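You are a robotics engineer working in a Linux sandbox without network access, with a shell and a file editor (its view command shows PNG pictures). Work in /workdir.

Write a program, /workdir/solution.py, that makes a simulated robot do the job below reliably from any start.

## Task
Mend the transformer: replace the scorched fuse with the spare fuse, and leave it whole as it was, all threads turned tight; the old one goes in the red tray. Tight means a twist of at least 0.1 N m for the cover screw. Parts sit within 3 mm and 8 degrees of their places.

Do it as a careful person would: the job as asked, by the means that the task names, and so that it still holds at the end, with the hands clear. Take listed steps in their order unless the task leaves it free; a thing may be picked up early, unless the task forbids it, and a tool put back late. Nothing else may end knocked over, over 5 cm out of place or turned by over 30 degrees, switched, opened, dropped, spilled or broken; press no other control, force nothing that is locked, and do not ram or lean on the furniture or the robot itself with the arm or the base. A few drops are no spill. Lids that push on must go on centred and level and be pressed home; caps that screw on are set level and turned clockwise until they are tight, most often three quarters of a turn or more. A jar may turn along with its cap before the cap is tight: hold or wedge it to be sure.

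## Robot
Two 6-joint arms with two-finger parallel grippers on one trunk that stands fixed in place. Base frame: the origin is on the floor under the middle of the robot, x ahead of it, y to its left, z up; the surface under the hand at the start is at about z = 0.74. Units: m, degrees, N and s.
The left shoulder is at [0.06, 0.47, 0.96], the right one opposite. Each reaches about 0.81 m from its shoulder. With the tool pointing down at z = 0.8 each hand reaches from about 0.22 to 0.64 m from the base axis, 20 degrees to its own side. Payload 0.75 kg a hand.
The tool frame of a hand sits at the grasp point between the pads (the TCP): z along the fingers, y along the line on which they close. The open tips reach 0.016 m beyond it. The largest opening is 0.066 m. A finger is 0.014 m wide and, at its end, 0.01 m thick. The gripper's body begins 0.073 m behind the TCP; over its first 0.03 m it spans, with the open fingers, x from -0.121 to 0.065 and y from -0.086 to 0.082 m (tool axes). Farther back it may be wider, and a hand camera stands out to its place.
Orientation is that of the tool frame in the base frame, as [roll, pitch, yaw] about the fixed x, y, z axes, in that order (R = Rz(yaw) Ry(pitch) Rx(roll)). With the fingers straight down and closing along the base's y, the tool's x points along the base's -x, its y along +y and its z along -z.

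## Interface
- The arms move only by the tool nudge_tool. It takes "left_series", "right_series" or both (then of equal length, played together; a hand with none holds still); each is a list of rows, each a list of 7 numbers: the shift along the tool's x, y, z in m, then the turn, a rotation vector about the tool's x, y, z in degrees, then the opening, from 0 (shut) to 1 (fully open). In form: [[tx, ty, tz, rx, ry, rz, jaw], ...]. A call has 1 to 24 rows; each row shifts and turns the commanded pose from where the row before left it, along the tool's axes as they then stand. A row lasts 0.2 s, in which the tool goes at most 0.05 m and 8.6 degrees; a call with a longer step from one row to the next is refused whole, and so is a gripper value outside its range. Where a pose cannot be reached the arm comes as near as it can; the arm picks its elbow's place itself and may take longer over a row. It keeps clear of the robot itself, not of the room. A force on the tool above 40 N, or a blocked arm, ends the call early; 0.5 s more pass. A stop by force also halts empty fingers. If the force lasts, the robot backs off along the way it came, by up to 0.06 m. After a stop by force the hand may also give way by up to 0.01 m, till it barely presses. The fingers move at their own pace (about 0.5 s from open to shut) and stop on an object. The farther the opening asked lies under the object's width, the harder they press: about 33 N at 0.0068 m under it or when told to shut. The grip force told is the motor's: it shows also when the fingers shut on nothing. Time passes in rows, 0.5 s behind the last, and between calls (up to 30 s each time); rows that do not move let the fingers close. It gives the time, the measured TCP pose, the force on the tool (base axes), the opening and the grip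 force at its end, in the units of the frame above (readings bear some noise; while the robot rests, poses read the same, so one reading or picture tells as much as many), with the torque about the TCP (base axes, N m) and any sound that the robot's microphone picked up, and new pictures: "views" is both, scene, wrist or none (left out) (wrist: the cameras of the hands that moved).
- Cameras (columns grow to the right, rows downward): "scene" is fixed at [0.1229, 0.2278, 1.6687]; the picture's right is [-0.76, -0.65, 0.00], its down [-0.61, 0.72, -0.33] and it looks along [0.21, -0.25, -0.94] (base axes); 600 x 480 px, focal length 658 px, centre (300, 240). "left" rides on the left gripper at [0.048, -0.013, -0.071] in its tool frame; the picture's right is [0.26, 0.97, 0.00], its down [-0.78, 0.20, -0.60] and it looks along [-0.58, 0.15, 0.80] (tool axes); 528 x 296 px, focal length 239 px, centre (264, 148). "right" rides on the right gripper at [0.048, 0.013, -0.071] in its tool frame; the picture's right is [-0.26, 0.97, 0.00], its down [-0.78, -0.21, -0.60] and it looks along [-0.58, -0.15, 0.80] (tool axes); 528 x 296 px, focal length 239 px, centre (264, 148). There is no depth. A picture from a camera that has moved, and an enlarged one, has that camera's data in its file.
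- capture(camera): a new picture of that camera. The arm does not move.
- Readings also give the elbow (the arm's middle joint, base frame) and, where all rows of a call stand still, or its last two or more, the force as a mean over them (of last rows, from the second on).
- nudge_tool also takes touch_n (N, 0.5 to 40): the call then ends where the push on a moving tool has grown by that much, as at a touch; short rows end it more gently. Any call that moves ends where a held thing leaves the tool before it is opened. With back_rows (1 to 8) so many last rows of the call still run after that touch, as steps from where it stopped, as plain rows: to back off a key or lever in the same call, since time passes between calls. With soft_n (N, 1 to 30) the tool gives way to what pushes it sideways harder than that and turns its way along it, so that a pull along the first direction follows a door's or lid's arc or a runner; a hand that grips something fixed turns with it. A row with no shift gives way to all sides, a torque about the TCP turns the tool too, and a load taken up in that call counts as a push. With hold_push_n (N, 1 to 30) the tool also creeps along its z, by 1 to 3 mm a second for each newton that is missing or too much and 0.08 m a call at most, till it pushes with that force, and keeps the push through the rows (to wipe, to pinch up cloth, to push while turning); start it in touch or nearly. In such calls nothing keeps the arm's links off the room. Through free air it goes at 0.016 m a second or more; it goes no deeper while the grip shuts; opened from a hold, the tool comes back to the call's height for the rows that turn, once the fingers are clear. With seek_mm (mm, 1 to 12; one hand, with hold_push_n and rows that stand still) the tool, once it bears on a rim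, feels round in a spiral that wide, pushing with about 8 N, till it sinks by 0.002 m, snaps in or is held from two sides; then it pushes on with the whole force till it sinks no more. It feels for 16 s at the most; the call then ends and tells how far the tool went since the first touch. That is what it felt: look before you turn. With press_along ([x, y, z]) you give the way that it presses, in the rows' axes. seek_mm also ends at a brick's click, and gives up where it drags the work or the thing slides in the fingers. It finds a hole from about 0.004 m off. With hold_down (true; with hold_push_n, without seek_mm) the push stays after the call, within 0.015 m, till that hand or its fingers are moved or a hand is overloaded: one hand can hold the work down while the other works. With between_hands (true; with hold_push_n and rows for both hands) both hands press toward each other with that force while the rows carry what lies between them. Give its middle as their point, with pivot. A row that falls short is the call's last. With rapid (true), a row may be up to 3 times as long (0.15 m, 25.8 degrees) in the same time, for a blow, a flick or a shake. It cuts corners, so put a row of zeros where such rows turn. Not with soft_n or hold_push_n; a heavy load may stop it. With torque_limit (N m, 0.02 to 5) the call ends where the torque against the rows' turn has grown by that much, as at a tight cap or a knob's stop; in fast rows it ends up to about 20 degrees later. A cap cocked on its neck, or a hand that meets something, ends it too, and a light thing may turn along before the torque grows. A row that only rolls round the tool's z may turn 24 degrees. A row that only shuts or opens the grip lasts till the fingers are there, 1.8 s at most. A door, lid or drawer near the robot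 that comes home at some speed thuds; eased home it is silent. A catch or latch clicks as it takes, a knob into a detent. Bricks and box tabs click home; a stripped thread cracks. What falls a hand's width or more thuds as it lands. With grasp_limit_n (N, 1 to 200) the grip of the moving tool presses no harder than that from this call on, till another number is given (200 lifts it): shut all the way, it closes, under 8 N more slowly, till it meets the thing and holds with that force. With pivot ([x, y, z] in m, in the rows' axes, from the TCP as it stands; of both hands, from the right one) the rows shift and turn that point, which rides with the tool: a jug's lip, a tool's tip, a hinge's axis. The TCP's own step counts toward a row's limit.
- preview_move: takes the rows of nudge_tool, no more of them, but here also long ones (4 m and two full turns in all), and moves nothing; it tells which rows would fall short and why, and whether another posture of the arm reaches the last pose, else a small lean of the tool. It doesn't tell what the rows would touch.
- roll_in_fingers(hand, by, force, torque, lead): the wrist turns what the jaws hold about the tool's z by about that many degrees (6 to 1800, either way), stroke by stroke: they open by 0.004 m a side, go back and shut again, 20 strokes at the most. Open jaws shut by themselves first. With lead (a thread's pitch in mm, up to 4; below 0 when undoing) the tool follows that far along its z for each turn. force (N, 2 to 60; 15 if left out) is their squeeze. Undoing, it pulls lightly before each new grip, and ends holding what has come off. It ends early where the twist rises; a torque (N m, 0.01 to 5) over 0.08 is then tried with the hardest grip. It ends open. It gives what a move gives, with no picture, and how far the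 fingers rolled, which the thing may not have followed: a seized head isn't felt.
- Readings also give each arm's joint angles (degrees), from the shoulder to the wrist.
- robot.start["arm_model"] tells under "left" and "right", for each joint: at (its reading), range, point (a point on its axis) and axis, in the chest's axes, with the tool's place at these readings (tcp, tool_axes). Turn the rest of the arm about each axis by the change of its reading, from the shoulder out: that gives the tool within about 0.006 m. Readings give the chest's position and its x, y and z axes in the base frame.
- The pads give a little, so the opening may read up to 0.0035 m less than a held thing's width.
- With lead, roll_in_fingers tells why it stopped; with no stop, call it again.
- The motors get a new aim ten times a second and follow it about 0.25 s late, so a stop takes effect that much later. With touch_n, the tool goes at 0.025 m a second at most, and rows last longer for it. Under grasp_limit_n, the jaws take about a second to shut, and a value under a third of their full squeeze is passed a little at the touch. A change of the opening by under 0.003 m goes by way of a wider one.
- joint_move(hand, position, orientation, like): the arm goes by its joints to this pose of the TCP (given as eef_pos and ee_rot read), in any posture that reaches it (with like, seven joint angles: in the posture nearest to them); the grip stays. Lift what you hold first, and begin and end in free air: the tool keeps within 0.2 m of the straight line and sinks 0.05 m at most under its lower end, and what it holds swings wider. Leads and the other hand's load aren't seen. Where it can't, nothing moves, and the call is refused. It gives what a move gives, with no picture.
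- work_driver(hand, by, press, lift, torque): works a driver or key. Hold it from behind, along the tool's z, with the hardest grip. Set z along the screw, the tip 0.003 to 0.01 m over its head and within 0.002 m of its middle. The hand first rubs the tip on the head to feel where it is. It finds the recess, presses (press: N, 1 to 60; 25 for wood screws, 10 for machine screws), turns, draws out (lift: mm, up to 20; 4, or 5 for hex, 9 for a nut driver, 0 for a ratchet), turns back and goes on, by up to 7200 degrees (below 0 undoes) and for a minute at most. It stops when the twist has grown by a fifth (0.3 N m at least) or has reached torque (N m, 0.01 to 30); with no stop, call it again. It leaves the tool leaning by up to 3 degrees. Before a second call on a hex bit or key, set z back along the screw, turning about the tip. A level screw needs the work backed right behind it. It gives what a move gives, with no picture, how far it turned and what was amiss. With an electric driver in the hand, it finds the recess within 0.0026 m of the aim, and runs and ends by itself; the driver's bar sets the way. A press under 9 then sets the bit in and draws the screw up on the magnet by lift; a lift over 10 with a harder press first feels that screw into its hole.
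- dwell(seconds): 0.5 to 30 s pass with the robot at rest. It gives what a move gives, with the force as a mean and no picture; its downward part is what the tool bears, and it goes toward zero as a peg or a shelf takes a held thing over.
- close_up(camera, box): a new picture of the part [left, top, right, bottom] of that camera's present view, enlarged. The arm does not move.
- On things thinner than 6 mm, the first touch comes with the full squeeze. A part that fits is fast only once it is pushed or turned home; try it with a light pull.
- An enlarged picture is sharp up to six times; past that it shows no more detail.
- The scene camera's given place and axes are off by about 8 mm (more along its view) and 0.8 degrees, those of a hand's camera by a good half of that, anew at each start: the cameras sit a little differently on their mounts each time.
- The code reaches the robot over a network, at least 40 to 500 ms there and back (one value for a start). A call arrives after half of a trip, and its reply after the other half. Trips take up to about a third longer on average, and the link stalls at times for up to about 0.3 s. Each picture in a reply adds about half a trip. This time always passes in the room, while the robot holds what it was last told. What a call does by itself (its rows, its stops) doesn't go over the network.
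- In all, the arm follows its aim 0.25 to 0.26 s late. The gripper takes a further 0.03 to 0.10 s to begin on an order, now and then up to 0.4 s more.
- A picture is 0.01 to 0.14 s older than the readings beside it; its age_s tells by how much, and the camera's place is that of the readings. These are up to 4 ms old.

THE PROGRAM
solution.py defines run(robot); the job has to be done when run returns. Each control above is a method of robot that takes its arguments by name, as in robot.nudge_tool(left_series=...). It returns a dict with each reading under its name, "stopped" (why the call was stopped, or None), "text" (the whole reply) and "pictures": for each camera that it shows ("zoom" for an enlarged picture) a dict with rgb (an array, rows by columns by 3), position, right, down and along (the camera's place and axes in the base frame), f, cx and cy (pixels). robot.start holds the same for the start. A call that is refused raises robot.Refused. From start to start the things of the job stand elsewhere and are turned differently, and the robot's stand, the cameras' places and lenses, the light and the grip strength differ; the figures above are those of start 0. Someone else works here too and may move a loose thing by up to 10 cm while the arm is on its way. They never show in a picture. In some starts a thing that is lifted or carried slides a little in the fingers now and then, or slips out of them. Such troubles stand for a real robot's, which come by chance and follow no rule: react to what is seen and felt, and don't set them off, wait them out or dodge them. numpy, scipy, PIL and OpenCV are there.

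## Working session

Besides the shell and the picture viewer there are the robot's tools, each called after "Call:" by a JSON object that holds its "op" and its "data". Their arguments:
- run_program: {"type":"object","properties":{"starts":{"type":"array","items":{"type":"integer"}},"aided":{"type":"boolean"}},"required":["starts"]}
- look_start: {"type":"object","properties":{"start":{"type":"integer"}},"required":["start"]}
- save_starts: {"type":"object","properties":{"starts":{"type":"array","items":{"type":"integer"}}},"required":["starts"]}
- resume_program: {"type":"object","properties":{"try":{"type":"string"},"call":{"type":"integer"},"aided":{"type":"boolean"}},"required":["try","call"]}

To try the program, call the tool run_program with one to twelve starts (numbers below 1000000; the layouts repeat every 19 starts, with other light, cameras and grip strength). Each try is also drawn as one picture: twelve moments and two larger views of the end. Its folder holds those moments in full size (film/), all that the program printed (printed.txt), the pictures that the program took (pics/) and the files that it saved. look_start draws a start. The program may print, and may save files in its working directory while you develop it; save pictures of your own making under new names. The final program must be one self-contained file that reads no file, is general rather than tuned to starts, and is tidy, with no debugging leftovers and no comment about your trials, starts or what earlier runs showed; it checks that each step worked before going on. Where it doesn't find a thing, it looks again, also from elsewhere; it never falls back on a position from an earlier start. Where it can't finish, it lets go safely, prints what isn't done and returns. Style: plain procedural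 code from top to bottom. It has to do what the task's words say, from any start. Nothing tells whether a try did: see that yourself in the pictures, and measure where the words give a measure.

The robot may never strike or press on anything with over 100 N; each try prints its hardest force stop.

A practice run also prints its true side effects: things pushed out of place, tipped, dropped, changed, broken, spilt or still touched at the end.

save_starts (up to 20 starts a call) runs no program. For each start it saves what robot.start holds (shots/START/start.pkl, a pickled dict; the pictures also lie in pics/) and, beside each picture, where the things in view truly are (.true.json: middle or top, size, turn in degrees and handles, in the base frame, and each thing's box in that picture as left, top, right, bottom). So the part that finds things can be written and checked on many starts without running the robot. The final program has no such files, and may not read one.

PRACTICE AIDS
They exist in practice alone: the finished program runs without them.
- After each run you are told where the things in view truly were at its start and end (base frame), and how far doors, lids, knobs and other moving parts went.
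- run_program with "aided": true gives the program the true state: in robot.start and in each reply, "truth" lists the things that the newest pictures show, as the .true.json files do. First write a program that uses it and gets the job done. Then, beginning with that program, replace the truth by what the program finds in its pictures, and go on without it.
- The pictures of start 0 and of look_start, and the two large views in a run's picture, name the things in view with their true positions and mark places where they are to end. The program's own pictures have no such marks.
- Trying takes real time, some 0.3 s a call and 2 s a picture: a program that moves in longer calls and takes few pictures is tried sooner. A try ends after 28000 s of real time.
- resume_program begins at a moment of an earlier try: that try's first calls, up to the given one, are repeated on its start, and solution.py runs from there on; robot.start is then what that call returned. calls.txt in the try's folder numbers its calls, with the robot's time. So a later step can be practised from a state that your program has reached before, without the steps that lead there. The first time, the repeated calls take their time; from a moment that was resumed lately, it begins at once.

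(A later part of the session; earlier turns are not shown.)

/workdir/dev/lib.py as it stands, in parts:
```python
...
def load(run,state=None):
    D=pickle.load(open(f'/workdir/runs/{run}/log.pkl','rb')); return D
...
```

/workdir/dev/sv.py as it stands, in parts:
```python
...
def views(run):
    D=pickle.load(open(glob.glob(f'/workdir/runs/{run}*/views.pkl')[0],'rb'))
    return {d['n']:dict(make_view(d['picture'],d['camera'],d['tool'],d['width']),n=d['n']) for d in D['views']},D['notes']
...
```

```bash
cd /workdir; cat src/75_cover.py src/90_run.py src/65_look.py
```

```text
# ---------------------------------------------------------------- the cover

CLAMP = 0.66  # the full squeeze on the cover, yet too wide to catch the screw should the cover slip


def rise_by(hand, height, opening=None):
    """Straight up, as far as the arm allows."""
    move(hand, within_reach(hand, shift(z=height) @ tool(hand), 0.594), opening, step=0.015)


def gripping(hand):
    return width(hand) > (0.048 if S["load"][hand][0] == "cover" else 7 * MM)


def check_grip(hand):
    if not gripping(hand):
        raise Failed(f"the {S['load'][hand][0]} slipped out of the fingers")


def take_load(hand, name, X):
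    """Note that the fingers have shut on the thing at the pose X; they square it and centre it."""
    held = inv(tool(hand)) @ X
    x, y = unit(held[:3, 0] * [1, 0, 1]), [0, np.sign(held[1, 1]), 0]
    S["load"][hand] = (name, frame(np.c_[x, y, np.cross(x, y)], held[:3, 3] * [1, 0, 1]))
    S["origin"][name], S["where"][name] = S["where"][name], "hand"


def cover_in_hand(hand):
    """The cover's pose in the tool's frame, looked up anew in case it has slid or swung."""
    check_grip(hand)
    view, guess = hand_view(hand), tool(hand) @ S["load"][hand][1]
    spread = [0.3 * MM, 0.5 * MM, 3 * MM, 1, 5, 1.5]
    X, share = fit([view], COVER, guess, spread)
    if share < 0.7:
        X, share = max((fit([view], COVER, guess @ shift(z=-slide * MM) @ turn(y=swing), spread)
                        for slide in (-4, 0, 4, 8, 12) for swing in range(-24, 25, 6)), key=lambda f: f[1])
    say("cover in hand", share, off(guess, X), st(hand), tr("cover")); note(model=COVER, X=X)  #D
    if share > 0.5:
        S["load"][hand] = ("cover", inv(tool(hand)) @ X)
    return S["load"][hand][1]


def cover_grip(hand):
    """The grip that suits both the cover where it is and its place on the base."""
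    return max((COVER_GRIP, turn(z=180) @ COVER_GRIP),
               key=lambda G: min(ease(hand, S["place"][name] @ G, ["cover", "base"]) for name in ("cover", "base")))


def take_cover(hand):
    """Grip the cover across its middle and lift it clear."""
    approach(hand, "cover", cover_grip(hand))
    grip = cover_grip(hand)
    travel(hand, S["place"]["cover"] @ shift(z=0.05) @ grip, OPEN)
    X = pinpoint(hand, "cover", COVER, 0.012, square_up=True)
    settle(hand, X @ shift(z=0.028) @ grip, 1.5 * MM)
    X = pinpoint(hand, "cover", COVER, 0.004)
    move(hand, X @ shift(z=2 * MM) @ grip, step=0.012)
    sink(hand, X @ grip, 1.5 * MM, 3)
    X = pinpoint(hand, "cover", COVER, 0.004)
    play(hand, [(STILL, 0.85), (STILL, CLAMP)])
    take_load(hand, "cover", X)
    S.setdefault("seat height", (tool(hand) @ cover_in_hand(hand))[2, 3])
    rise_by(hand, 0.03)
    check_grip(hand)
    rise_by(hand, 0.037)
    cover_in_hand(hand)


def cover_offset(hand, X):
    """Where the middle of the held cover is, seen from the pose X."""
    check_grip(hand)
    say("offset", off(X, tool(hand) @ S["load"][hand][1]), st(hand))  #D
    return (inv(X) @ tool(hand) @ S["load"][hand][1])[:3, 3]


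def carry_cover(hand, X):
    """Carry the cover over the pose X and lower it most of the way."""
    held = S["load"][hand][1]
    travel(hand, X @ shift(z=0.075) @ inv(held), load=at(held, COVER_RIM), ignore=["cover"])
    held = cover_in_hand(hand)
    settle(hand, X @ shift(z=0.064) @ inv(held), 1.5 * MM)
    for z in (0.045, 0.03, 0.018):
        stopped = move(hand, X @ shift(z=z) @ inv(held), step=0.005, touch_n=20)
        held = cover_in_hand(hand)
        if lean(tool(hand) @ held) > 4 or (stopped and cover_offset(hand, X)[2] > z + 5 * MM):
            raise Failed("the cover meets something on its way down")


def press_cover(hand, X):
    """Lower the cover until it bears; returns how high above the pose X that is."""
    play(hand, [(STILL, CLAMP)] * 10, hold_push_n=4)
    play(hand, [(STILL, CLAMP)] * 4, hold_push_n=1)
    cover_in_hand(hand)
    return cover_offset(hand, X)[2]


def release_cover(hand, where):
    X = tool(hand) @ S["load"].pop(hand)[1]
    play(hand, [(STILL, 0.85), (STILL, OPEN)])
    S["where"]["cover"] = where
    remember("cover", level(X[:2, 3], X[2, 3], heading(X)))
    rise_by(hand, 0.045)
    pinpoint(hand, "cover", COVER, 0.012)
    say("released", tr("cover", "base", "screw"))  #D


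def park_cover(hand):
    """Stand the held cover on the table; if the base turns out to hang under it, take both back."""
    spot = parking_place(hand, inv(S["load"][hand][1]))
    spot[2, 3] = S["seat height"] - 5 * MM
    carry_cover(hand, spot)
    if press_cover(hand, spot) < 7 * MM:
        return release_cover(hand, "table")
    if S["origin"]["cover"] == "base":
        rise_by(hand, 0.05)
        carry_cover(hand, S["place"]["base"])
        press_cover(hand, S["place"]["base"])
        release_cover(hand, "base")
        S["rise"] = THREAD - 2 * MM
    raise Failed("the cover cannot be put down")


def open_transformer(hand):
    """Undo the screw, lift the cover with the loose screw in it, and stand it on the table."""
    if S["where"]["cover"] == "base":
        if S["rise"] < THREAD:
            loosen_screw(hand)
        take_cover(hand)
        park_cover(hand)


def hover(hand, X):
    """Hold the cover over the pose X, with the tip of the hanging screw just clear of the post."""
    for _ in range(8):
        x, y, z = cover_offset(hand, X)
        goal = X @ shift(z=np.clip(z - 0.5 * MM, 11 * MM, max(12 * MM, z - 3 * MM))) @ inv(S["load"][hand][1])
        if z < 9.8 * MM:
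            creep(hand, shift(z=16 * MM - z) @ tool(hand), step=1.5 * MM)
        elif np.hypot(x, y) > 0.7 * MM or z > 13.5 * MM or lean(inv(goal) @ tool(hand)) > 1.5:
            creep(hand, goal, step=1 * MM)
        else:
            break


def screw_in_hand(hand, rise):
    """How far the screw's head lies from the middle of the held cover, if taken to stand this high."""
    return find_head(hand, tool(hand) @ S["load"][hand][1], rise, rise > 0)[2]


def seat_cover(hand, X):
    """Lower the cover so that it slides over the base and the screw's tip drops into the post. If the cover
    hangs on an edge, or the tip lands beside the bore and the screw leans, raise it for another go."""
    for nudge in ((0, 0), (0, 0), (0, 1), (0, -1), (1, 0), (-1, 0)):
        aim = X @ shift(*np.array(nudge) * MM)
        if cover_offset(hand, X)[2] < 9.8 * MM:
            creep(hand, shift(z=17 * MM - cover_offset(hand, X)[2]) @ tool(hand), step=1.5 * MM)
        hanging = screw_in_hand(hand, 0.0)
        say("hanging", hanging * 1e3)  #D
        hover(hand, aim @ shift(*-hanging))
        for _ in range(2):
            if cover_offset(hand, X)[2] > 4.8 * MM:
                creep(hand, aim @ shift(z=3.5 * MM) @ inv(S["load"][hand][1]), step=1 * MM)
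        if lean(tool(hand) @ cover_in_hand(hand)) > 2.2 or cover_offset(hand, X)[2] > 5.5 * MM:
            say("hung", tr("screw", "cover", "base"))  #D
            continue
        leaning = screw_in_hand(hand, THREAD - cover_offset(hand, X)[2])
        say("peck", leaning * 1e3, tr("screw", "cover", "base"))  #D
        if norm(leaning) < 3 * MM and abs(press_cover(hand, X)) < 2.5 * MM:
            leaning = screw_in_hand(hand, THREAD)
            say("down", leaning * 1e3, tr("screw", "cover", "base"))  #D
            if norm(leaning) < 3 * MM:
                return
    raise Failed("the cover does not go down over the base with its screw in the post")


def close_transformer(hand):
    """Put the cover back. The base is measured from the posture in which the hand will set the cover on it."""
    open_transformer(hand)
    find_base(hand)
    for height in (0.045, 0.018):
        travel(hand, S["place"]["base"] @ shift(z=height) @ cover_grip(hand), OPEN)
        X = pinpoint(hand, "base", BASE, 0.006, square_up=True)
    X, zero = level(X[:2, 3], S["seat height"], heading(X)), S["zero"][hand].copy()
    close_view(hand, X[:3, 3], 0.04); note(model=BASE, X=X)  #D
    say("seat", X[:3, 3] * 1e3, S["place"]["base"][2, 3] * 1e3, tr("base"))  #D
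    take_cover(hand)
    S["zero"][hand] = zero
    carry_cover(hand, X)
    seat_cover(hand, X)
    release_cover(hand, "base")
    S["rise"] = THREAD
# ---------------------------------------------------------------- the job

def begin(robot):
    start = robot.start
    S.clear()
    S.update(robot=robot, now=start, model=start["arm_model"], sounds=[], place={}, mount={}, load={}, ground={})
    S.update(rise=0.0, misses=0)
    S["lens"] = {hand: {key: start["pictures"][hand][key] for key in ("f", "cx", "cy")} for hand in HANDS}
    S["jaw"] = {hand: OPEN for hand in HANDS}
    S["slack"] = {hand: np.zeros(6) for hand in HANDS}
    S["zero"] = {hand: np.zeros(6) for hand in HANDS}
    S["where"] = {"cover": "base", "scorched": "clips", "spare": "rest"}
    S["home"], S["origin"] = dict(S["where"]), {}
    S["at work"] = set(HANDS)


def working_hand():
    """Of the hands that reach the transformer with ease, the one nearer to the spare."""
    reach = {hand: stretch(hand, S["place"]["cover"] @ DOWN) for hand in HANDS}
    able = [hand for hand in HANDS if reach[hand] < 0.535] or [min(HANDS, key=reach.get)]
    return min(able, key=lambda hand: stretch(hand, S["place"]["spare"] @ DOWN))


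def find_things(_):
    for hand in HANDS:
        move(hand, within_reach(hand, raised(tool(hand), 1.05)))
    survey(["cover", "tray", "rest", "stand"])
    S["hand"] = working_hand()
    say("hand", S["hand"])  #D


def note_loss(hand):
    """A thing has slipped out of the fingers: back to where it was taken from, or onto what lay under it."""
    name, held = S["load"].pop(hand)
    X = tool(hand) @ held
    if name == "cover" and norm(X[:2, 3] - S["place"]["base"][:2, 3]) < 0.015:
        S["where"][name] = "base"
    elif norm(X[:2, 3] - S["place"][name][:2, 3]) < 0.015:
        S["where"][name] = S["origin"][name]
        return
    else:
        S["where"][name] = "table"
    S["place"][name] = level(X[:2, 3], THINGS[name]["z"], heading(X))


def regroup():
    """After a mishap: put down what is still held and lift the hands clear."""
    for hand in sorted(S["at work"]):
        if hand in S["load"] and not gripping(hand):
            note_loss(hand)
        if hand not in S["load"]:
            set_jaws(hand, max(S["jaw"][hand], AJAR))
        rise_by(hand, 0.045)
        if hand in S["load"] and S["load"][hand][0] == "cover":
            park_cover(hand)
        elif hand in S["load"]:
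            lay_fuse(hand, relay_place(hand, hand, 0, S["load"][hand][0])[1])


def attempt(step):
    """Try a step a few times; True once it has passed its checks."""
    for count in range(6):
        try:
            if count:
                regroup()
            step(S.get("hand"))
            return True
        except (Failed, S["robot"].Refused) as trouble:
            print(f"{step.__name__}: {trouble}")
            say("TROUBLE", step.__name__, trouble, tr("cover", "base", "screw", "spare", "scorched", "tray"))  #D
    return False


def withdraw():
    try:
        regroup()
        for hand in HANDS:
            stand_by(hand)
    except (Failed, S["robot"].Refused) as trouble:
        print(f"withdraw: {trouble}")


STEPS = [(find_things, "find the things"),
         (open_transformer, "undo the screw and take the cover off"),
         (bin_old_fuse, "put the scorched fuse in the tray"),
         (fit_spare, "fit the spare fuse"),
         (close_transformer, "put the cover back"),
         (tighten_screw, "tighten the cover screw")]


def run(robot):
    begin(robot)
    for i, (step, _) in enumerate(STEPS):
        mark(step.__name__)  #D
        if not attempt(step):
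            print("Not done: " + "; ".join(words for _, words in STEPS[i:]))
            break
    withdraw()
# ---------------------------------------------------------------- keeping track of the things

def scene_view():
    picture = S["robot"].capture(camera="scene")["pictures"]["scene"]
    axes = Rotation.from_matrix(np.c_[picture["right"], picture["down"], picture["along"]]).as_matrix()
    return make_view(picture, frame(axes, picture["position"]))


def remember(name, X):
    """Note a thing's place; the base goes with a seated cover, and the spare with its rest."""
    S["place"][name] = X
    if name == "cover" and S["where"]["cover"] == "base":
        S["place"]["base"] = X
    if name == "rest" and S["where"]["spare"] == "rest":
        S["place"]["spare"] = X
    return X


def recognise(name, views):
    """Note where the views show the thing; False if they do not."""
    seen = [sighting for view in views for sighting in sightings(view, name)]
    if name in FUSES:
        seen = [(score, X) for score, X in seen if room(X[None, :3, 3], [*FUSES, "rest"]) > 0]
    score, X = max(seen, key=lambda s: s[0], default=(0.0, None))
    say("recognise", name, sorted((round(s[0], 2) for s in seen), reverse=True)[:6], X if X is None else X[:3, 3])  #D
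    if score < 0.5:
        return False
    note(model=THINGS[name]["model"], X=X)  #D
    middle = np.mean([Y[:3, 3] for s, Y in seen if s > 0.7 * score and norm(Y[:2, 3] - X[:2, 3]) < 0.06], 0)
    yaw, period = heading(X), THINGS[name]["period"]
    if name in S["place"]:
        yaw += period * round((heading(S["place"][name]) - yaw) / period)
    remember(name, level(middle[:2], middle[2], yaw))
    return True


OVERVIEWS = ((0.3, 1.08, 22, (0.32, 0.12)), (0.36, 1.02, 30, (0.42, 0.2)))


def overview(x, z, pitch, ys):
    """Views of the whole table from the fixed camera and from every free hand."""
    for hand in HANDS:
        stand_by(hand)
    views = [scene_view()]
    for hand in [hand for hand in HANDS if hand not in S["load"]]:
        shots = []
        for y in ys:
            pose = shift(x, y if hand == "left" else -y, z) @ turn(y=pitch) @ turn(z=180) @ DOWN
            travel(hand, within_reach(hand, pose), OPEN)
            shots.append((S["robot"].capture(camera=hand)["pictures"][hand], tool(hand)))
        if hand not in S["mount"]:
            pictures = [S["robot"].start["pictures"][hand]] + [picture for picture, _ in shots]
            S["mount"][hand], share = calibrate(pictures, hand, width(hand))
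            say("mount", hand, share, off(nominal_mount(hand), S["mount"][hand]))  #D
        views += [make_view(picture, T @ S["mount"][hand], T, width(hand)) for picture, T in shots]
        stand_by(hand)
    return views


def survey(names):
    """Look the table over until all these things are found."""
    for sweep in OVERVIEWS:
        views = overview(*sweep)
        names = [name for name in names if not recognise(name, views)]
        if not names:
            return
    raise Failed("cannot find the " + " or the ".join(names))


def approach(hand, name, grip):
    """Bring the open hand over the thing, following it if it has been moved."""
    for height, back in ((0.1, 0.04), (0.14, 0.07), (0.08, 0.01), (0.12, 0.09)):
        before = S["place"][name]
        travel(hand, within_reach(hand, shift(z=height) @ before @ grip @ shift(x=back)), OPEN)
        if not recognise(name, [hand_view(hand)]):
            survey([name])
        elif norm(S["place"][name][:2, 3] - before[:2, 3]) < 0.05:
            return
    raise Failed(f"cannot get a good look at the {name}")


def pinpoint(hand, name, model, radius, view=None, square_up=False, heave=4 * MM):
    """Fix the pose of a thing from close by. With square_up it also serves as a level for the wrist."""
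    X, share = locate(view or hand_view(hand), model, S["place"][name], radius, 3.0 if square_up else 0.5, heave)
    if share < (0.5 if radius > 0.006 else 0.3):
        raise Failed(f"the {name} is not where it was")
    return remember(name, straighten(hand, X) if square_up else level(X[:2, 3], X[2, 3], heading(X)))


def look_at_tray(hand):
    """Find the tray from close by, following it if it has been moved; returns the view."""
    for _ in range(4):
        before = S["place"]["tray"][:3, 3]
        travel(hand, viewpoint(hand, before), ignore=FUSES)
        view = hand_view(hand)
        if not recognise("tray", [view]):
            survey(["tray"])
        elif norm(S["place"]["tray"][:2, 3] - before[:2]) < 0.05:
            return view
    raise Failed("cannot get a good look at the tray")


def tray_filled(view):
    """Whether a patch of the tray's floor as large as a good part of a fuse is not red."""
    floor = np.array([[x, y, -19] for x in range(-48, 49, 2) for y in range(-33, 34, 2)]) * MM
    uv = project(view, at(S["place"]["tray"], floor))
    colour = sample(view["colour"], uv[in_sight(view, uv)])
    redness = colour[:, 0] / colour[:, 1].clip(0.02)
    say("tray filled", 4 * (redness < 0.62 * np.median(redness)).sum(), tr("scorched", "tray"))  #D
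    return 4 * (redness < 0.62 * np.median(redness)).sum() > 50


def head_edges(view, X, model):
    points, normals = silhouette(view, inv(view["camera"]) @ X, model[0], 3.0)
    seen = in_sight(view, project(view, at(X, points)))
    return points[seen], normals[seen], np.tile([1, 0], (seen.sum(), 1))


def find_head(hand, cover, rise, loose):
    """An enlarged view of the screw's head, its pose there, and how far it lies from the cover's middle
    if taken to stand this high. A loose screw, out of its thread, may lean."""
    view = close_view(hand, at(cover, [0, 0, rise]), 0.036)
    grid = np.arange(-6, 7, 3) * MM
    spread = [3 * MM, 3 * MM, 2 * MM, *[12 if loose else 0.1] * 2, 0.1]
    fits = [fit([view], HEAD, cover @ shift(x, y, rise), spread, (5, 3, 2, 2), head_edges)
            for x in grid for y in grid if np.hypot(x, y) < (7 if loose else 5) * MM]
    X, share = max(fits, key=lambda f: f[1])
    note(model=HEAD, X=X)  #D
    if share < 0.4:
        raise Failed("the cover screw is not to be seen")
    head = ground(view, project(view, at(X, [0, 0, 3 * MM])), cover[2, 3] + rise + 3 * MM)
    return view, X, at(inv(cover), head)[:2]


def cross_angle(view, X):
    """The angle of the cross in the screw's head against the cover, from 0 to 90 degrees."""
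    angles = np.radians(np.arange(0, 360, 3))
    star = np.array([[[r * np.cos(a), r * np.sin(a), 4 * MM] for a in angles] for r in np.arange(1.2, 2.9, 0.4) * MM])
    best = (-9.0, 0)
    for x in np.linspace(-0.6, 0.6, 5) * MM:
        for y in np.linspace(-0.6, 0.6, 5) * MM:
            light = np.log(sample(view["traits"], project(view, at(X, star + [x, y, 0])))[..., 1] + 0.05).mean(0)
            depth = np.minimum(np.roll(light, 11), np.roll(light, -11)) - light
            arms = sum(np.roll(depth, k) for k in (-2, -1, 0, 1, 2)).reshape(4, 30).mean(0)
            best = max(best, (arms.max(), 3 * arms.argmax()))
    return best[1]


def inspect_screw(hand, rise):
    """Look at the screw from along the cover. Returns how high its head stands if it is upright,
    and how far it leans out if it stands as high as expected."""
    grip = best_grip(hand, "cover", COVER_GRIP, ["base"])
    travel(hand, within_reach(hand, S["place"]["cover"] @ shift(z=0.045) @ grip @ shift(x=0.045), 0.588), OPEN)
    cover = pinpoint(hand, "cover", COVER, 0.012, square_up=True)
    view, _, offset = find_head(hand, cover, rise + 0.8 * MM, rise > 4 * MM)
    ray = np.r_[offset, rise + 3.8 * MM] - at(inv(cover), view["camera"][:3, 3])
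    height = rise - ray[2] * (offset @ ray[:2]) / (ray[:2] @ ray[:2])
    say("inspect", height * 1e3, offset * 1e3, tr("screw", "cover"))  #D
    return height, offset
```

```bash
cd /workdir; ls -d tries/* runs/* 2>/dev/null | tail -8; cat dev/lg.sh; cat mk.sh; cat dev/main.py; d=$(ls -d */039_start38); sed -n 340,362p $d/calls.txt | cut -c1-260
```

```text
runs/038_start44
runs/038_start45
runs/039_start38
runs/039_start39
runs/039_start41
runs/039_start43
runs/039_start46
runs/039_start47
#!/bin/bash
# lg.sh run [grep pattern]
f=$(ls -d /workdir/runs/$1*/ | head -1)out.txt
grep -E "${2:-.}" $f | sed -E 's/ t0\]/]/g; s/ +/ /g; s/\[ /[/g; s/ \]/]/g; s/np.(float|int)64//g; s/STOPPED stopped in row/STOP/; s/; the commanded pose is now the measured one//; s/\(the readings are from after the stop\)//; s/([ \[-])0\./\1./g' | cut -c1-${3:-200}
#!/bin/bash
cd /workdir; cat src/[1-9]*.py dev/hook.py "$@" > solution.py; python3 -m pyflakes solution.py 2>/dev/null | grep -v -e redefinition -e 'imported but' | head; python3 -c "import ast;ast.parse(open('/workdir/solution.py').read())"
_run=run
@spied
def run(robot):
    import traceback
    try: _run(robot)
    except Exception as e:
        say('EXC',' < '.join(f'{f.name}:{f.lineno}' for f in traceback.extract_tb(e.__traceback__)[::-1]),repr(e)); print('EXC',repr(e))
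340 500.1 s nudge_tool
341 500.2 s capture
342 500.4 s close_up
343 501.8 s nudge_tool
344 502.8 s nudge_tool
345 505.2 s nudge_tool
346 506.9 s nudge_tool
347 510.1 s nudge_tool
348 511.2 s nudge_tool
349 511.3 s capture
350 511.6 s close_up
351 514.1 s nudge_tool
352 514.9 s nudge_tool
353 515.7 s nudge_tool
354 516.6 s nudge_tool
355 517.4 s nudge_tool
356 518.5 s nudge_tool
357 519.9 s nudge_tool
358 520.0 s capture
359 520.3 s close_up
360 521.4 s nudge_tool
361 522.2 s nudge_tool
362 523.9 s nudge_tool
```

```bash
cd /workdir; ls runs/039_start38 | head -20; cat dev/hook.py; dev/lg.sh 039_start38 . 230 | grep -n -B8 -A10 'force' | head -60
```

```text
calls.txt
film
film.png
out.txt
pics
printed.txt
solution.py
state_bin_old_fuse.pkl
state_close_transformer.pkl
state_find_things.pkl
state_fit_spare.pkl
state_open_transformer.pkl
state_tighten_screw.pkl
views.pkl
import pickle, time
np.set_printoptions(precision=2,suppress=True,linewidth=200)
K=np.array([1e3,1e3,1e3,57.3,57.3,57.3])
DEV=dict(n=0,truth={},views=[],n0=0)
class Spy:
    def __init__(s,r):
        s.r=r; s.start=r.start; s.Refused=r.Refused; s.see(r.start)
    def see(s,x):
        for t in x.get('truth',[]):
            if 'centre' in t: DEV['truth'][t['name']]=dict(t,n=DEV['n'])
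    def __getattr__(s,k):
        f=getattr(s.r,k)
        def g(**kw):
            x=f(**kw)
            if k!='preview_move': DEV['n']+=1
            s.see(x); return x
        return g
_make_view=make_view
def make_view(picture,camera,tool=None,width=0.0):
    v=_make_view(picture,camera,tool,width); v['n']=DEV['n']+DEV['n0']
    if tool is not None or picture['rgb'].shape[0]==480: DEV['views'].append(dict(n=v['n'],picture={k:picture[k] for k in('rgb','f','cx','cy')},camera=camera,tool=tool,width=width))
    return v
def say(*a):
    with open('out.txt','a') as f: print(DEV['n']+DEV['n0'],f"t{S['now']['clock']:.0f}" if 'now' in S else '',*[round(x,3) if isinstance(x,float) else x for x in a],file=f)
def note(**kw): DEV.setdefault('notes',[]).append(dict(n=DEV['n']+DEV['n0'],**kw))
def tr(*names):
    return ' '.join(f"[{n} {t['centre']} y{t['yaw']:.0f} t{t['tilt']}{'' if t['n']>=DEV['n']-1 else ' old'}]" for n in names for k,t in DEV['truth'].items() if k.endswith(n) or k.startswith(n+' fuse'))
def st(h): return f"F={reading(h,'force')} Tz={reading(h,'ft_torque')[2]} w={width(h)*1e3:.1f} {' '.join(S.get('sounds',[]))}"
def off(A,B): return (untwist(inv(A)@B)*K).round(1)
def mark(name,**kw):
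    pickle.dump(dict(S={k:v for k,v in S.items() if k not in('robot','now')},n=DEV['n']+DEV['n0'],**kw),open(f'state_{name}.pkl','wb')); say('MARK',name)
def resume(robot,run,name):
    D=pickle.load(open(f'/workdir/runs/{run}/state_{name}.pkl','rb')); S.update(D['S']); S['robot']=robot; S['now']=robot.start; DEV['n0']=D['n']; return D
def dump(): pickle.dump(dict(views=DEV['views'],notes=DEV.get('notes',[])),open('views.pkl','wb'))
def spied(f):
    def g(robot):
        try: f(Spy(robot))
        finally: dump()
    return g
267-334 t487 lag .671 rise 2.679 
268-337 t492 land [-.8 .8 .9] F=[-1.4, 3.4, 4.2] Tz=0.0 w=26.4 
269-339 t496 stroke True 238.956 F=[-.3, 1.3, 7.0] Tz=0.06 w=9.6 [screw [.262, .005, .798] y13] [base [.258, -.008, .768] y-106]
270-341 t500 locate 1.0 [-.7 -.3 -. -.1 .2 -.2]
271-342 t500 sight [.77 .53] 27 [screw [.262, .005, .798] y12]
272-342 t500 lag 1.956 rise 2.016 
273-345 t505 land [-1.6 .2 .4] F=[.2, -.3, 3.0] Tz=-.09 w=26.8 
274-347 t510 stroke True 238.94 F=[-3.9, 7.6, 6.3] Tz=0.1 w=9.5 [screw [.261, .005, .797] y148] [base [.258, -.008, .768] y-106]
275:348 t511 STOP 2 (left hand): the force on the tool passed its limit at 40 N 
276-349 t511 locate .885 [-.8 .6 -. -. .3 .2]
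277-350 t511 sight [.65 -.] 75 [screw [.261, .005, .797] y147]
278-350 t511 lag 16.94 rise 1.352 
279-353 t516 land [.9 2.8 -.6] F=[-.9, .8, -1.7] Tz=0.03 w=26.5 
280-354 t517 land [2.2 3.6 -.5] F=[1.1, -1.6, -1.5] Tz=0.07 w=26.5 
281-355 t517 land [2.2 3.6 -.6] F=[1.5, -2.1, -1.7] Tz=0.04 w=26.5 
282-356 t518 land [3.4 3.8 -.9] F=[.0, .8, -.9] Tz=0.0 w=26.5 
283-356 t518 stroke False .0 F=[.0, .8, -.9] Tz=0.0 w=26.5 [screw [.261, .005, .797] y147] [base [.258, -.008, .768] y-106]
284-358 t520 locate .914 [. .2 -. .2 . -.]
285-359 t520 sight [.24 -.85] 72 [screw [.261, .005, .797] y147]
```

```bash
cd /workdir; dev/lg.sh 039_start38 . 150 | sed -n 286,330p | grep -v -e locate -e sight; grep -h STOPPED runs/03[6-9]*/out.txt | grep -v -e torque -e touch | cut -c1-170 | sed 's/^[0-9]* t[0-9]* //' | sort | uniq -c
```

```text
359 t520 lag 3.0 rise 1.352 
362 t524 land [5.5 5.3 -22.3] F=[-3.1, 5.6, .4] Tz=0.02 w=26.5 
363 t525 land [7. 5.1 -22.6] F=[.6, -1.0, 1.8] Tz=0.05 w=26.5 
364 t526 land [8.5 6.2 -22.3] F=[-.2, 1.1, 1.2] Tz=0.04 w=26.5 
365 t526 land [9.4 6.6 -22.6] F=[.3, 1.1, 1.6] Tz=0.05 w=26.5 
365 t526 stroke False .0 F=[.3, 1.1, 1.6] Tz=0.05 w=26.5 [screw [.261, .005, .797] y147] [base [.258, -.008, .768] y-106]
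368 t528 lag .0 rise 1.352 
371 t532 land [12.2 10.3 -36.5] F=[-2.1, 4.9, 3.0] Tz=0.09 w=26.5 
372 t533 land [14.2 11.2 -35.5] F=[-1.0, 2.5, 2.7] Tz=0.04 w=26.5 
373 t534 land [15.4 10.4 -35.3] F=[1.7, -3.5, 1.8] Tz=0.04 w=26.5 
374 t534 land [17. 12.1 -34.6] F=[1.6, -4.7, 3.2] Tz=0.03 w=26.5 
374 t534 stroke False .0 F=[1.6, -4.7, 3.2] Tz=0.03 w=26.5 [screw [.261, .005, .797] y147] [base [.258, -.008, .768] y-106]
377 t536 lag .0 rise 1.352 
380 t539 land [20.3 15.9 -48.2] F=[.5, -1.2, -4.1] Tz=0.02 w=26.5 
381 t540 land [24.5 17.7 -45.5] F=[5.3, -15.6, -2.0] Tz=0.08 w=26.5 
382 t541 land [25.8 19.2 -44.6] F=[5.6, -16.5, -1.8] Tz=0.12 w=26.5 
383 t542 land [25.6 20.8 -42.4] F=[5.6, -15.7, -3.4] Tz=0.04 w=26.5 
383 t542 stroke False .0 F=[5.6, -15.7, -3.4] Tz=0.04 w=26.5 [screw [.261, .005, .797] y147] [base [.258, -.008, .768] y-106]
386 t544 lag 3.0 rise 1.352 
390 t549 land [33.2 23.5 -65.6] F=[4.9, -16.3, -1.7] Tz=0.06 w=26.5 
392 t551 land [34.8 26.9 -62.9] F=[3.9, -15.8, -1.7] Tz=0.06 w=26.5 
394 t555 land [34.8 34.4 -48.3] F=[4.7, -15.5, -3.0] Tz=0.12 w=26.5 
396 t556 land [35.1 34.8 -48.4] F=[3.5, -11.2, -2.0] Tz=0.05 w=26.5 
396 t556 stroke False .0 F=[3.5, -11.2, -2.0] Tz=0.05 w=26.5 [screw [.261, .005, .797] y147] [base [.258, -.008, .768] y-106]
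399 t558 lag .0 rise 1.352 
403 t569 land [34.5 57.6 -26.6] F=[4.0, -14.3, -.5] Tz=0.15 w=26.3 
405 t572 land [34.3 57.5 -25.6] F=[2.0, -6.3, 3.1] Tz=0.09 w=26.2 
407 t573 land [34.3 57.7 -25.5] F=[2.7, -5.3, 3.7] Tz=0.14 w=26.2 
409 t575 land [34.3 57.7 -25.4] F=[3.0, -5.3, 2.9] Tz=0.12 w=26.2 
409 t575 stroke False .0 F=[3.0, -5.3, 2.9] Tz=0.12 w=26.2 [screw [.261, .005, .797] y147] [base [.258, -.008, .768] y-106]
412 t576 TROUBLE tighten_screw the cover screw is not to be seen [cover [.262, .006, .772] y-106] [base [.258, -.008, .768] y-106] [screw [.261, .005,
414 t579 travel left [.28 .05 .89] z .864 room .025
417 t581 recognise cover [(0.57)] [.27 .01 .8]
417 t581 stroke range ((0.069), (-120), (120))
417 t581 travel left [.27 .01 .86] z .857 room .025
      2 STOPPED stopped in row 1 (right hand): the held thing left the tool; the commanded pose is now the measured one
      1 STOPPED stopped in row 2 (left hand): the force on the tool passed its limit at 40 N (the readings are from after the stop); the commanded pose is now the measur
      1 STOPPED stopped in row 2 (right hand): the held thing left the tool; the commanded pose is now the measured one
      2 STOPPED stopped in row 6 (right hand): the force on the tool changed by as much as was asked; the commanded pose now lies on the row's line, as far along as the 
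      1 STOPPED stopped in row 7 (right hand): the force on the tool changed by as much as was asked; the commanded pose now lies on the row's line, as far along as the 
```

```bash
cd /workdir; python3 -c "
import pickle
D=pickle.load(open('runs/039_start38/state_tighten_screw.pkl','rb'))
m=D['S']['model']['left']; print(m['range'], m['at'])
V=pickle.load(open('runs/039_start38/views.pkl','rb'))
import numpy as np
np.set_printoptions(precision=2,suppress=True,linewidth=200)
for v in V['views']:
    if v['n']>=340 and v['tool'] is not None: T=v['tool']; print(v['n'],T[:3,3],'x',T[:3,0],'z',T[:3,2])
" | awk 'NR==1||NR%2==0' | head -24; cat src/10_geom.py | head -82
```

```text
[[-175.0, 175.0], [-104.0, 70.0], [0.0, 0.0], [2.0, 178.0], [-175.0, 175.0], [-105.0, 126.0], [-175.0, 175.0]] [50.91, 11.13, 0.0, 85.02, -0.02, 84.72, 50.71]
341 [0.27 0.01 0.82] x [-0.6  -0.8  -0.02] z [-0.02  0.04 -1.  ]
349 [0.27 0.01 0.81] x [ 0.99 -0.1   0.  ] z [ 0.  0. -1.]
358 [0.26 0.   0.84] x [ 0.45 -0.89 -0.02] z [ 0.02  0.03 -1.  ]
367 [0.25 0.   0.85] x [ 0.42 -0.9  -0.04] z [ 0.03  0.06 -1.  ]
376 [ 0.25 -0.    0.86] x [ 0.4  -0.92 -0.06] z [ 0.05  0.09 -1.  ]
385 [ 0.23 -0.    0.88] x [ 0.35 -0.93 -0.04] z [ 0.1   0.08 -0.99]
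398 [ 0.21 -0.    0.89] x [ 0.28 -0.96 -0.04] z [ 0.15  0.08 -0.99]
411 [0.2  0.02 0.85] x [ 0.13 -0.99 -0.04] z [ 0.26  0.07 -0.96]
417 [0.18 0.01 0.87] x [ 0.11 -0.99 -0.02] z [ 0.27  0.05 -0.96]
421 [0.18 0.02 0.87] x [ 0.11 -0.99 -0.04] z [ 0.27  0.07 -0.96]
426 [0.18 0.02 0.87] x [ 0.1  -0.99 -0.05] z [ 0.28  0.07 -0.96]
439 [0.17 0.03 0.87] x [ 0.02 -1.   -0.04] z [ 0.31  0.04 -0.95]
452 [0.16 0.04 0.87] x [-0.01 -1.   -0.05] z [ 0.33  0.05 -0.94]
458 [0.16 0.03 0.88] x [-0.01 -1.   -0.05] z [ 0.34  0.04 -0.94]
462 [0.16 0.03 0.88] x [-0.02 -1.   -0.05] z [ 0.34  0.04 -0.94]
468 [0.16 0.03 0.9 ] x [-0.01 -1.   -0.04] z [ 0.36  0.03 -0.93]
472 [0.16 0.03 0.9 ] x [-0.03 -1.   -0.04] z [ 0.36  0.03 -0.93]
478 [0.16 0.03 0.91] x [-0.02 -1.   -0.04] z [ 0.37  0.03 -0.93]
482 [0.16 0.03 0.9 ] x [-0.03 -1.   -0.04] z [ 0.37  0.02 -0.93]
487 [0.15 0.04 0.9 ] x [-0.03 -1.   -0.07] z [ 0.38  0.06 -0.92]
493 [0.15 0.04 0.92] x [-0.04 -1.   -0.07] z [ 0.39  0.05 -0.92]
497 [0.15 0.04 0.91] x [-0.04 -1.   -0.07] z [ 0.39  0.05 -0.92]
"""Replace the transformer's scorched fuse with the spare one and close it again."""
import cv2
import numpy as np
from scipy.spatial import ConvexHull
from scipy.spatial.transform import Rotation

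TABLE = 0.74
MM = 0.001
HANDS = ("left", "right")
FUSES = ("spare", "scorched")
S = {}  # the robot, its newest readings and what is known of the table

inv = np.linalg.inv
norm = np.linalg.norm


class Failed(Exception):
    """A step could not be completed."""


# ---------------------------------------------------------------- poses (4 x 4 matrices)

def rot(vector):
    return Rotation.from_rotvec(vector).as_matrix()


def rotvec(R):
    return Rotation.from_matrix(R).as_rotvec()


def frame(R=None, p=(0, 0, 0)):
    T = np.eye(4)
    T[:3, 3] = p
    if R is not None:
        T[:3, :3] = R
    return T


def shift(x=0.0, y=0.0, z=0.0):
    return frame(p=(x, y, z))


def turn(x=0.0, y=0.0, z=0.0):
    """A turn given as a rotation vector in degrees."""
    return frame(rot(np.radians([x, y, z])))


def twist(x):
    return frame(rot(x[3:]), x[:3])


def untwist(T):
    return np.r_[T[:3, 3], rotvec(T[:3, :3])]


def at(T, points):
    return np.asarray(points) @ T[:3, :3].T + T[:3, 3]


def unit(v):
    return v / np.maximum(norm(v, axis=-1, keepdims=True), 1e-12)


def wrap(degrees):
    return (degrees + 180) % 360 - 180


def heading(T):
    return np.degrees(np.arctan2(T[1, 0], T[0, 0]))


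def lean(T):
    return np.degrees(np.arccos(min(1.0, abs(T[2, 2]))))


def level(xy, z, yaw):
    return shift(xy[0], xy[1], z) @ turn(z=yaw)


DOWN = turn(x=180)  # fingers down, the tool's x along the frame's x
```

```bash
cd /workdir; grep -n "crossing(" src/*.py; cat dev/sub.py; cat src/80_fuse.py
```

```text
src/60_plan.py:138:def crossing(hand, A, B):
src/60_plan.py:158:        route = crossing(hand, raised(tool(hand), z), raised(goal, z))
def sub(p,a,b,n=1):
    p='/workdir/src/'+p+'.py'; s=open(p).read(); assert s.count(a)>=1,(p,a); open(p,'w').write(s.replace(a,b) if n==0 else s.replace(a,b,n))
def cut(p,a,b,new):
    p='/workdir/src/'+p+'.py'; s=open(p).read(); i=s.index(a); j=s.index(b,i+1) if b else len(s); open(p,'w').write(s[:i]+new+s[j:])
# ---------------------------------------------------------------- the fuses

HOLDER = placed(BASE, inv(SEAT))  # the base, seen from the fuse's place in it
PITCHES = (0, 10, 20, 30)


def seat_grip(hand):
    """The tool's pose at the clips, in the base's frame."""
    return max((SEAT @ turn(z=flip) @ fuse_grip() for flip in (0, 180)),
               key=lambda G: ease(hand, S["place"]["base"] @ G, ["base", "scorched", "spare"]))


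def find_base(hand):
    """Fix the pose of the open base; it shows which end of the transformer is which."""
    travel(hand, S["place"]["base"] @ shift(z=0.075) @ seat_grip(hand), OPEN)
    view = hand_view(hand)
    fits = [(*locate(view, BASE, S["place"]["base"] @ turn(z=flip), 0.02, tilt=2), flip) for flip in (0, 180)]
    X, share, flip = max(fits, key=lambda f: f[1])
    if share < 0.45:
        survey(["base"])
        approach(hand, "base", seat_grip(hand))
    else:
        S["place"].update(base=X, cover=S["place"]["cover"] @ turn(z=flip))
    travel(hand, S["place"]["base"] @ shift(z=0.05) @ seat_grip(hand), OPEN)
    pinpoint(hand, "base", BASE, 0.008, square_up=True)
    pinpoint(hand, "base", BASE, 0.003)
    say("base", S["place"]["base"][:3, 3], heading(S["place"]["base"]), tr("base"))  #D


def close_on_fuse(hand, name, model, grip, opening):
    """Come down on the fuse, checking by eye where it lies between the fingers, and shut them."""
    travel(hand, shift(z=0.035) @ S["place"][name] @ grip, opening)
    X = pinpoint(hand, name, model, 0.02)
    settle(hand, shift(z=0.013) @ X @ grip, 1.5 * MM)
    X = pinpoint(hand, name, model, 0.004)
    move(hand, shift(z=2 * MM) @ X @ grip, step=0.012)
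    for _ in range(4):
        X = pinpoint(hand, name, model, 0.002, close_view(hand, X[:3, 3], 0.06))
        miss = (inv(X @ grip) @ tool(hand))[:3, 3]
        say("at fuse", miss * 1e3, st(hand))  #D
        if abs(miss[0]) < 1.5 * MM and abs(miss[1]) < 2.5 * MM and miss[2] > -1.5 * MM:
            break
        sink(hand, X @ grip, tries=1)
    play(hand, [(STILL, 0.22), (STILL, SHUT)])
    if not 7 * MM < width(hand) < 11.5 * MM:
        raise Failed(f"the fingers missed the {name} fuse")
    S["ground"][hand] = X[2, 3] - {"table": 5.3, "rest": 24, "clips": 32}[S["where"][name]] * MM
    take_load(hand, name, X @ turn(z=0 if grip[0, 0] > 0 else 180))
    say("gripped", name, tr(name))  #D


def fuse_in_hand(hand, margin=0.0):
    """The fuse's pose in the tool's frame; a new one is taken if it matches the view better by the margin."""
    check_grip(hand)
    name, held = S["load"][hand]
    guess = tool(hand) @ held
    view = close_view(hand, guess[:3, 3], 0.06)
    kept = fit([view], PLAIN_FUSE, guess, [0.2 * MM] * 3 + [0.1, 0.5, 0.5], (2,))[1]
    X, share = max((fit([view], PLAIN_FUSE, guess @ shift(x * MM, 0, z * MM), [3 * MM, 0.4 * MM, 3 * MM, 0.1, 5, 1], (5, 3, 2, 2))
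                    for x in range(-12, 13, 4) for z in (0, -3)), key=lambda f: f[1] - 10 * norm(f[0][:3, 3] - guess[:3, 3]))
    say("fuse in hand", name, kept, share, off(guess, X), (inv(tool(hand)) @ X)[:3, 3] * 1e3); note(model=PLAIN_FUSE, X=X)  #D
    if share >= max(0.75, kept + margin):
        S["load"][hand] = (name, inv(tool(hand)) @ X)
    return S["load"][hand][1]


def pull_fuse(hand, name):
    """Draw a fuse out of the clips, a little at a time, since the light base comes up with it at first."""
    find_base(hand)
    S["place"][name] = S["place"]["base"] @ SEAT
    close_on_fuse(hand, name, THINGS[name]["model"] + HOLDER, inv(SEAT) @ seat_grip(hand) @ shift(z=-MM), AJAR)
    for _ in range(6):
        rise_by(hand, 0.007)
        say("pull", st(hand))  #D
        if heard("pop"):
            break
    rise_by(hand, 0.035)
    check_grip(hand)


def pick_fuse(hand, name, pitch):
    """Lift a fuse off its rest or off the table."""
    if S["where"][name] == "rest":
        model = BOARD + FUSE
        approach(hand, "rest", best_grip(hand, "rest", fuse_grip(pitch), ["spare"]))
        travel(hand, shift(z=0.05) @ S["place"]["rest"] @ best_grip(hand, "rest", fuse_grip(pitch), ["spare"]))
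        pinpoint(hand, "rest", model, 0.012, square_up=True)
    else:
        model = PLAIN_FUSE if name == "spare" else SCORCHED
        approach(hand, name, best_grip(hand, name, fuse_grip(pitch)))
    close_on_fuse(hand, name, model, best_grip(hand, name, fuse_grip(pitch), ["rest"]), 0.45)
    rise_by(hand, 0.04)
    fuse_in_hand(hand)


def take_fuse(hand, name, pitch=0):
    """Pick up a fuse from where it is thought to be. After two misses there, it is looked for elsewhere."""
    try:
        if S["where"][name] == "clips":
            pull_fuse(hand, name)
        else:
            pick_fuse(hand, name, pitch)
    except Failed:
        S["misses"] += hand not in S["load"]
        if S["misses"] == 2:
            home, S["misses"] = S["home"][name], 0
            loose = S["where"][name] == home and recognise(name, overview(*OVERVIEWS[0]))
            S["where"][name] = "table" if loose else home
            remember("rest", S["place"]["rest"])
        raise
    S["misses"] = 0


def lay_fuse(hand, X):
    """Lay the held fuse on the table at the pose X."""
    name, held = S["load"][hand]
    X = max((X @ turn(z=flip) for flip in (0, 180)), key=lambda Y: ease(hand, Y @ inv(held), [name]))
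    X[2, 3] = S["ground"][hand] + 5.3 * MM
    travel(hand, shift(z=0.04) @ X @ inv(held), ignore=[name])
    check_grip(hand)
    settle(hand, shift(z=0.018) @ X @ inv(held), 2 * MM)
    move(hand, shift(z=0.004) @ X @ inv(held), step=0.01)
    play(hand, [(STILL, SHUT)] * 5, hold_push_n=2, press_along=list(tool(hand)[2, :3] * -1))
    say("laid", off(X, tool(hand) @ held), st(hand))  #D
    play(hand, [(STILL, 0.2), (STILL, NARROW), (STILL, AJAR)])
    S["place"][name], S["where"][name] = X, "table"
    del S["load"][hand]
    rise_by(hand, 0.05)
    hand_view(hand); say("lies", tr(name))  #D


def drop_in_tray(hand):
    """Let the old fuse go low inside the tray; False if this hand cannot get there."""
    held = S["load"][hand][1]
    if release_pose(hand, held)[0] < 0:
        return False
    look_at_tray(hand)
    score, T = release_pose(hand, held)
    say("release", score, lean(T))  #D
    if score < 0:
        return False
    travel(hand, within_reach(hand, shift(z=0.035) @ T, 0.592), ignore=["scorched"])
    move(hand, T, step=0.012)
    say("over tray", off(T, tool(hand)), st(hand))  #D
    check_grip(hand)
    set_jaws(hand, NARROW, 3)
    S["place"]["scorched"], S["where"]["scorched"] = level(T[:2, 3], TABLE + 5.3 * MM, 0), "table"
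    del S["load"][hand]
    rise_by(hand, 0.05, SHUT)
    return True


def bin_old_fuse(hand):
    """Take the old fuse to the tray, by way of the table and the other hand if it must be."""
    if S["where"]["scorched"] != "tray":
        if S["where"]["scorched"] == "table":
            hand, pitch = fetcher("scorched")
            take_fuse(hand, "scorched", pitch)
        else:
            take_fuse(hand, "scorched")
        if not drop_in_tray(hand):
            other = HANDS[hand == "left"]
            _, spot, pitch = max(((*relay_place(hand, other, p, "scorched"), p) for p in (0, 10, 20)),
                                 key=lambda option: option[0] - 4e-4 * option[2])
            lay_fuse(hand, spot)
            hand = other
            take_fuse(hand, "scorched", pitch)
            if not drop_in_tray(hand):
                raise Failed("the tray is out of reach")
        if not tray_filled(look_at_tray(hand)) and not tray_filled_from_above():
            raise Failed("the scorched fuse is not in the tray")
    S["where"]["scorched"] = "tray"
    S["place"].pop("scorched", None)


def tray_filled_from_above():
    """Look into the tray from other sides, since its near wall hides a strip of its floor."""
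    return any(recognise("tray", [view]) and tray_filled(view) for view in overview(*OVERVIEWS[0]))


def ease_at_fuse(hand, name, pitch):
    grip = best_grip(hand, name, fuse_grip(pitch), ["rest"])
    return ease(hand, S["place"][name] @ grip, [name, "rest"])


def fetcher(name):
    """The hand and the pitch with which a fuse is easiest to pick up."""
    return max(((hand, pitch) for hand in HANDS for pitch in PITCHES),
               key=lambda way: ease_at_fuse(way[0], name, way[1]) - 6e-4 * way[1])


def bring_spare(hand):
    """If the hand cannot take the spare upright where it lies, move it to where it can."""
    if ease_at_fuse(hand, "spare", 0) > 0.005:
        return
    options = []
    for carrier in HANDS:
        for pitch in PITCHES:
            if ease_at_fuse(carrier, "spare", pitch) > 0:
                score, spot = relay_place(hand, carrier, pitch, "spare")
                options.append((min(score, ease_at_fuse(carrier, "spare", pitch)) - 6e-4 * pitch, carrier, pitch, spot))
    score, carrier, pitch, spot = max(options, key=lambda option: option[0], default=(-1, None, None, None))
    say("relay", score, carrier, pitch, spot if spot is None else spot[:2, 3])  #D
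    if score < -0.03:
        raise Failed("the spare fuse is out of reach")
    take_fuse(carrier, "spare", pitch)
    lay_fuse(carrier, spot)


def press_in(hand):
    """Set one end of the fuse in its clip, slide it up to the stop, level it and press; True if it snaps."""
    grip = seat_grip(hand) @ shift(z=11.5 * MM) @ DOWN
    travel(hand, S["place"]["base"] @ grip @ shift(z=0.045) @ inv(S["load"][hand][1]), ignore=["spare"])
    held = fuse_in_hand(hand, 0.15)
    if abs(held[0, 3]) > 3.8 * MM:
        raise Failed("the spare fuse is not held by its middle")
    side = 1 if held[0, 3] > 0 else -1

    def aim(along, height):
        return S["place"]["base"] @ grip @ shift(along * side * MM, 0, height * MM) @ turn(y=-8 * side) @ inv(held)

    def along():
        say("fuse at", off(S["place"]["base"] @ grip, tool(hand) @ held), side, st(hand))  #D
        return (inv(S["place"]["base"] @ grip) @ tool(hand) @ held)[0, 3] * side

    pinpoint(hand, "base", BASE, 0.012)
    settle(hand, aim(3, 30), 2 * MM)
    pinpoint(hand, "base", BASE, 0.004)
    move(hand, aim(3, 16), step=0.008)
    pinpoint(hand, "base", BASE, 0.002)
    sink(hand, aim(3, 11))
    along()  #D
    creep(hand, aim(3, 4), step=1.5 * MM)
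    snapped = heard("snap")
    for _ in range(4):
        if along() > -1.2 * MM and not snapped:
            creep(hand, aim(-2.2, 3), step=1.5 * MM)
            snapped = heard("snap")
    levelling = [(held @ turn(y=2 * min(k, 4) * side) @ inv(held), SHUT) for k in range(1, 10)]
    for path, force in ((levelling, 8), ([(STILL, SHUT)] * 8, 20), ([(STILL, SHUT)] * 8, 1)):
        play(hand, path, hold_push_n=force)
        snapped = snapped or heard("snap")
        along(); hand_view(hand); say("press", force, tr("spare", "base"))  #D
    return snapped


def fit_spare(hand):
    """Press the spare into the clips; it is in when it has snapped and is seen to lie there."""
    if S["where"]["spare"] != "clips":
        bring_spare(hand)
        find_base(hand)
    take_fuse(hand, "spare")
    for _ in range(3):
        if press_in(hand):
            break
        rise_by(hand, 0.02)
    else:
        raise Failed("the spare fuse did not snap in")
    set_jaws(hand, NARROW)
    S["where"]["spare"] = S["home"]["spare"] = "clips"
    del S["load"][hand]
    rise_by(hand, 0.04)
    popped = heard("pop")
    set_jaws(hand, OPEN)
    seat = S["place"]["spare"] = pinpoint(hand, "base", BASE, 0.02) @ SEAT
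    view = close_view(hand, seat[:3, 3], 0.06)
    X, share = fit([view], PLAIN_FUSE + placed(HOLDER, STILL, outlined=False), seat, [1 * MM] * 3 + [0.1, 5, 5])
    say("seated", share, off(seat, X), tr("spare", "base")); note(model=FUSE, X=X)  #D
    if popped or share < 0.35 or norm(X[:3, 3] - seat[:3, 3]) > 4 * MM:
        raise Failed("the spare fuse does not lie in its clips")
    del S["place"]["spare"]
```

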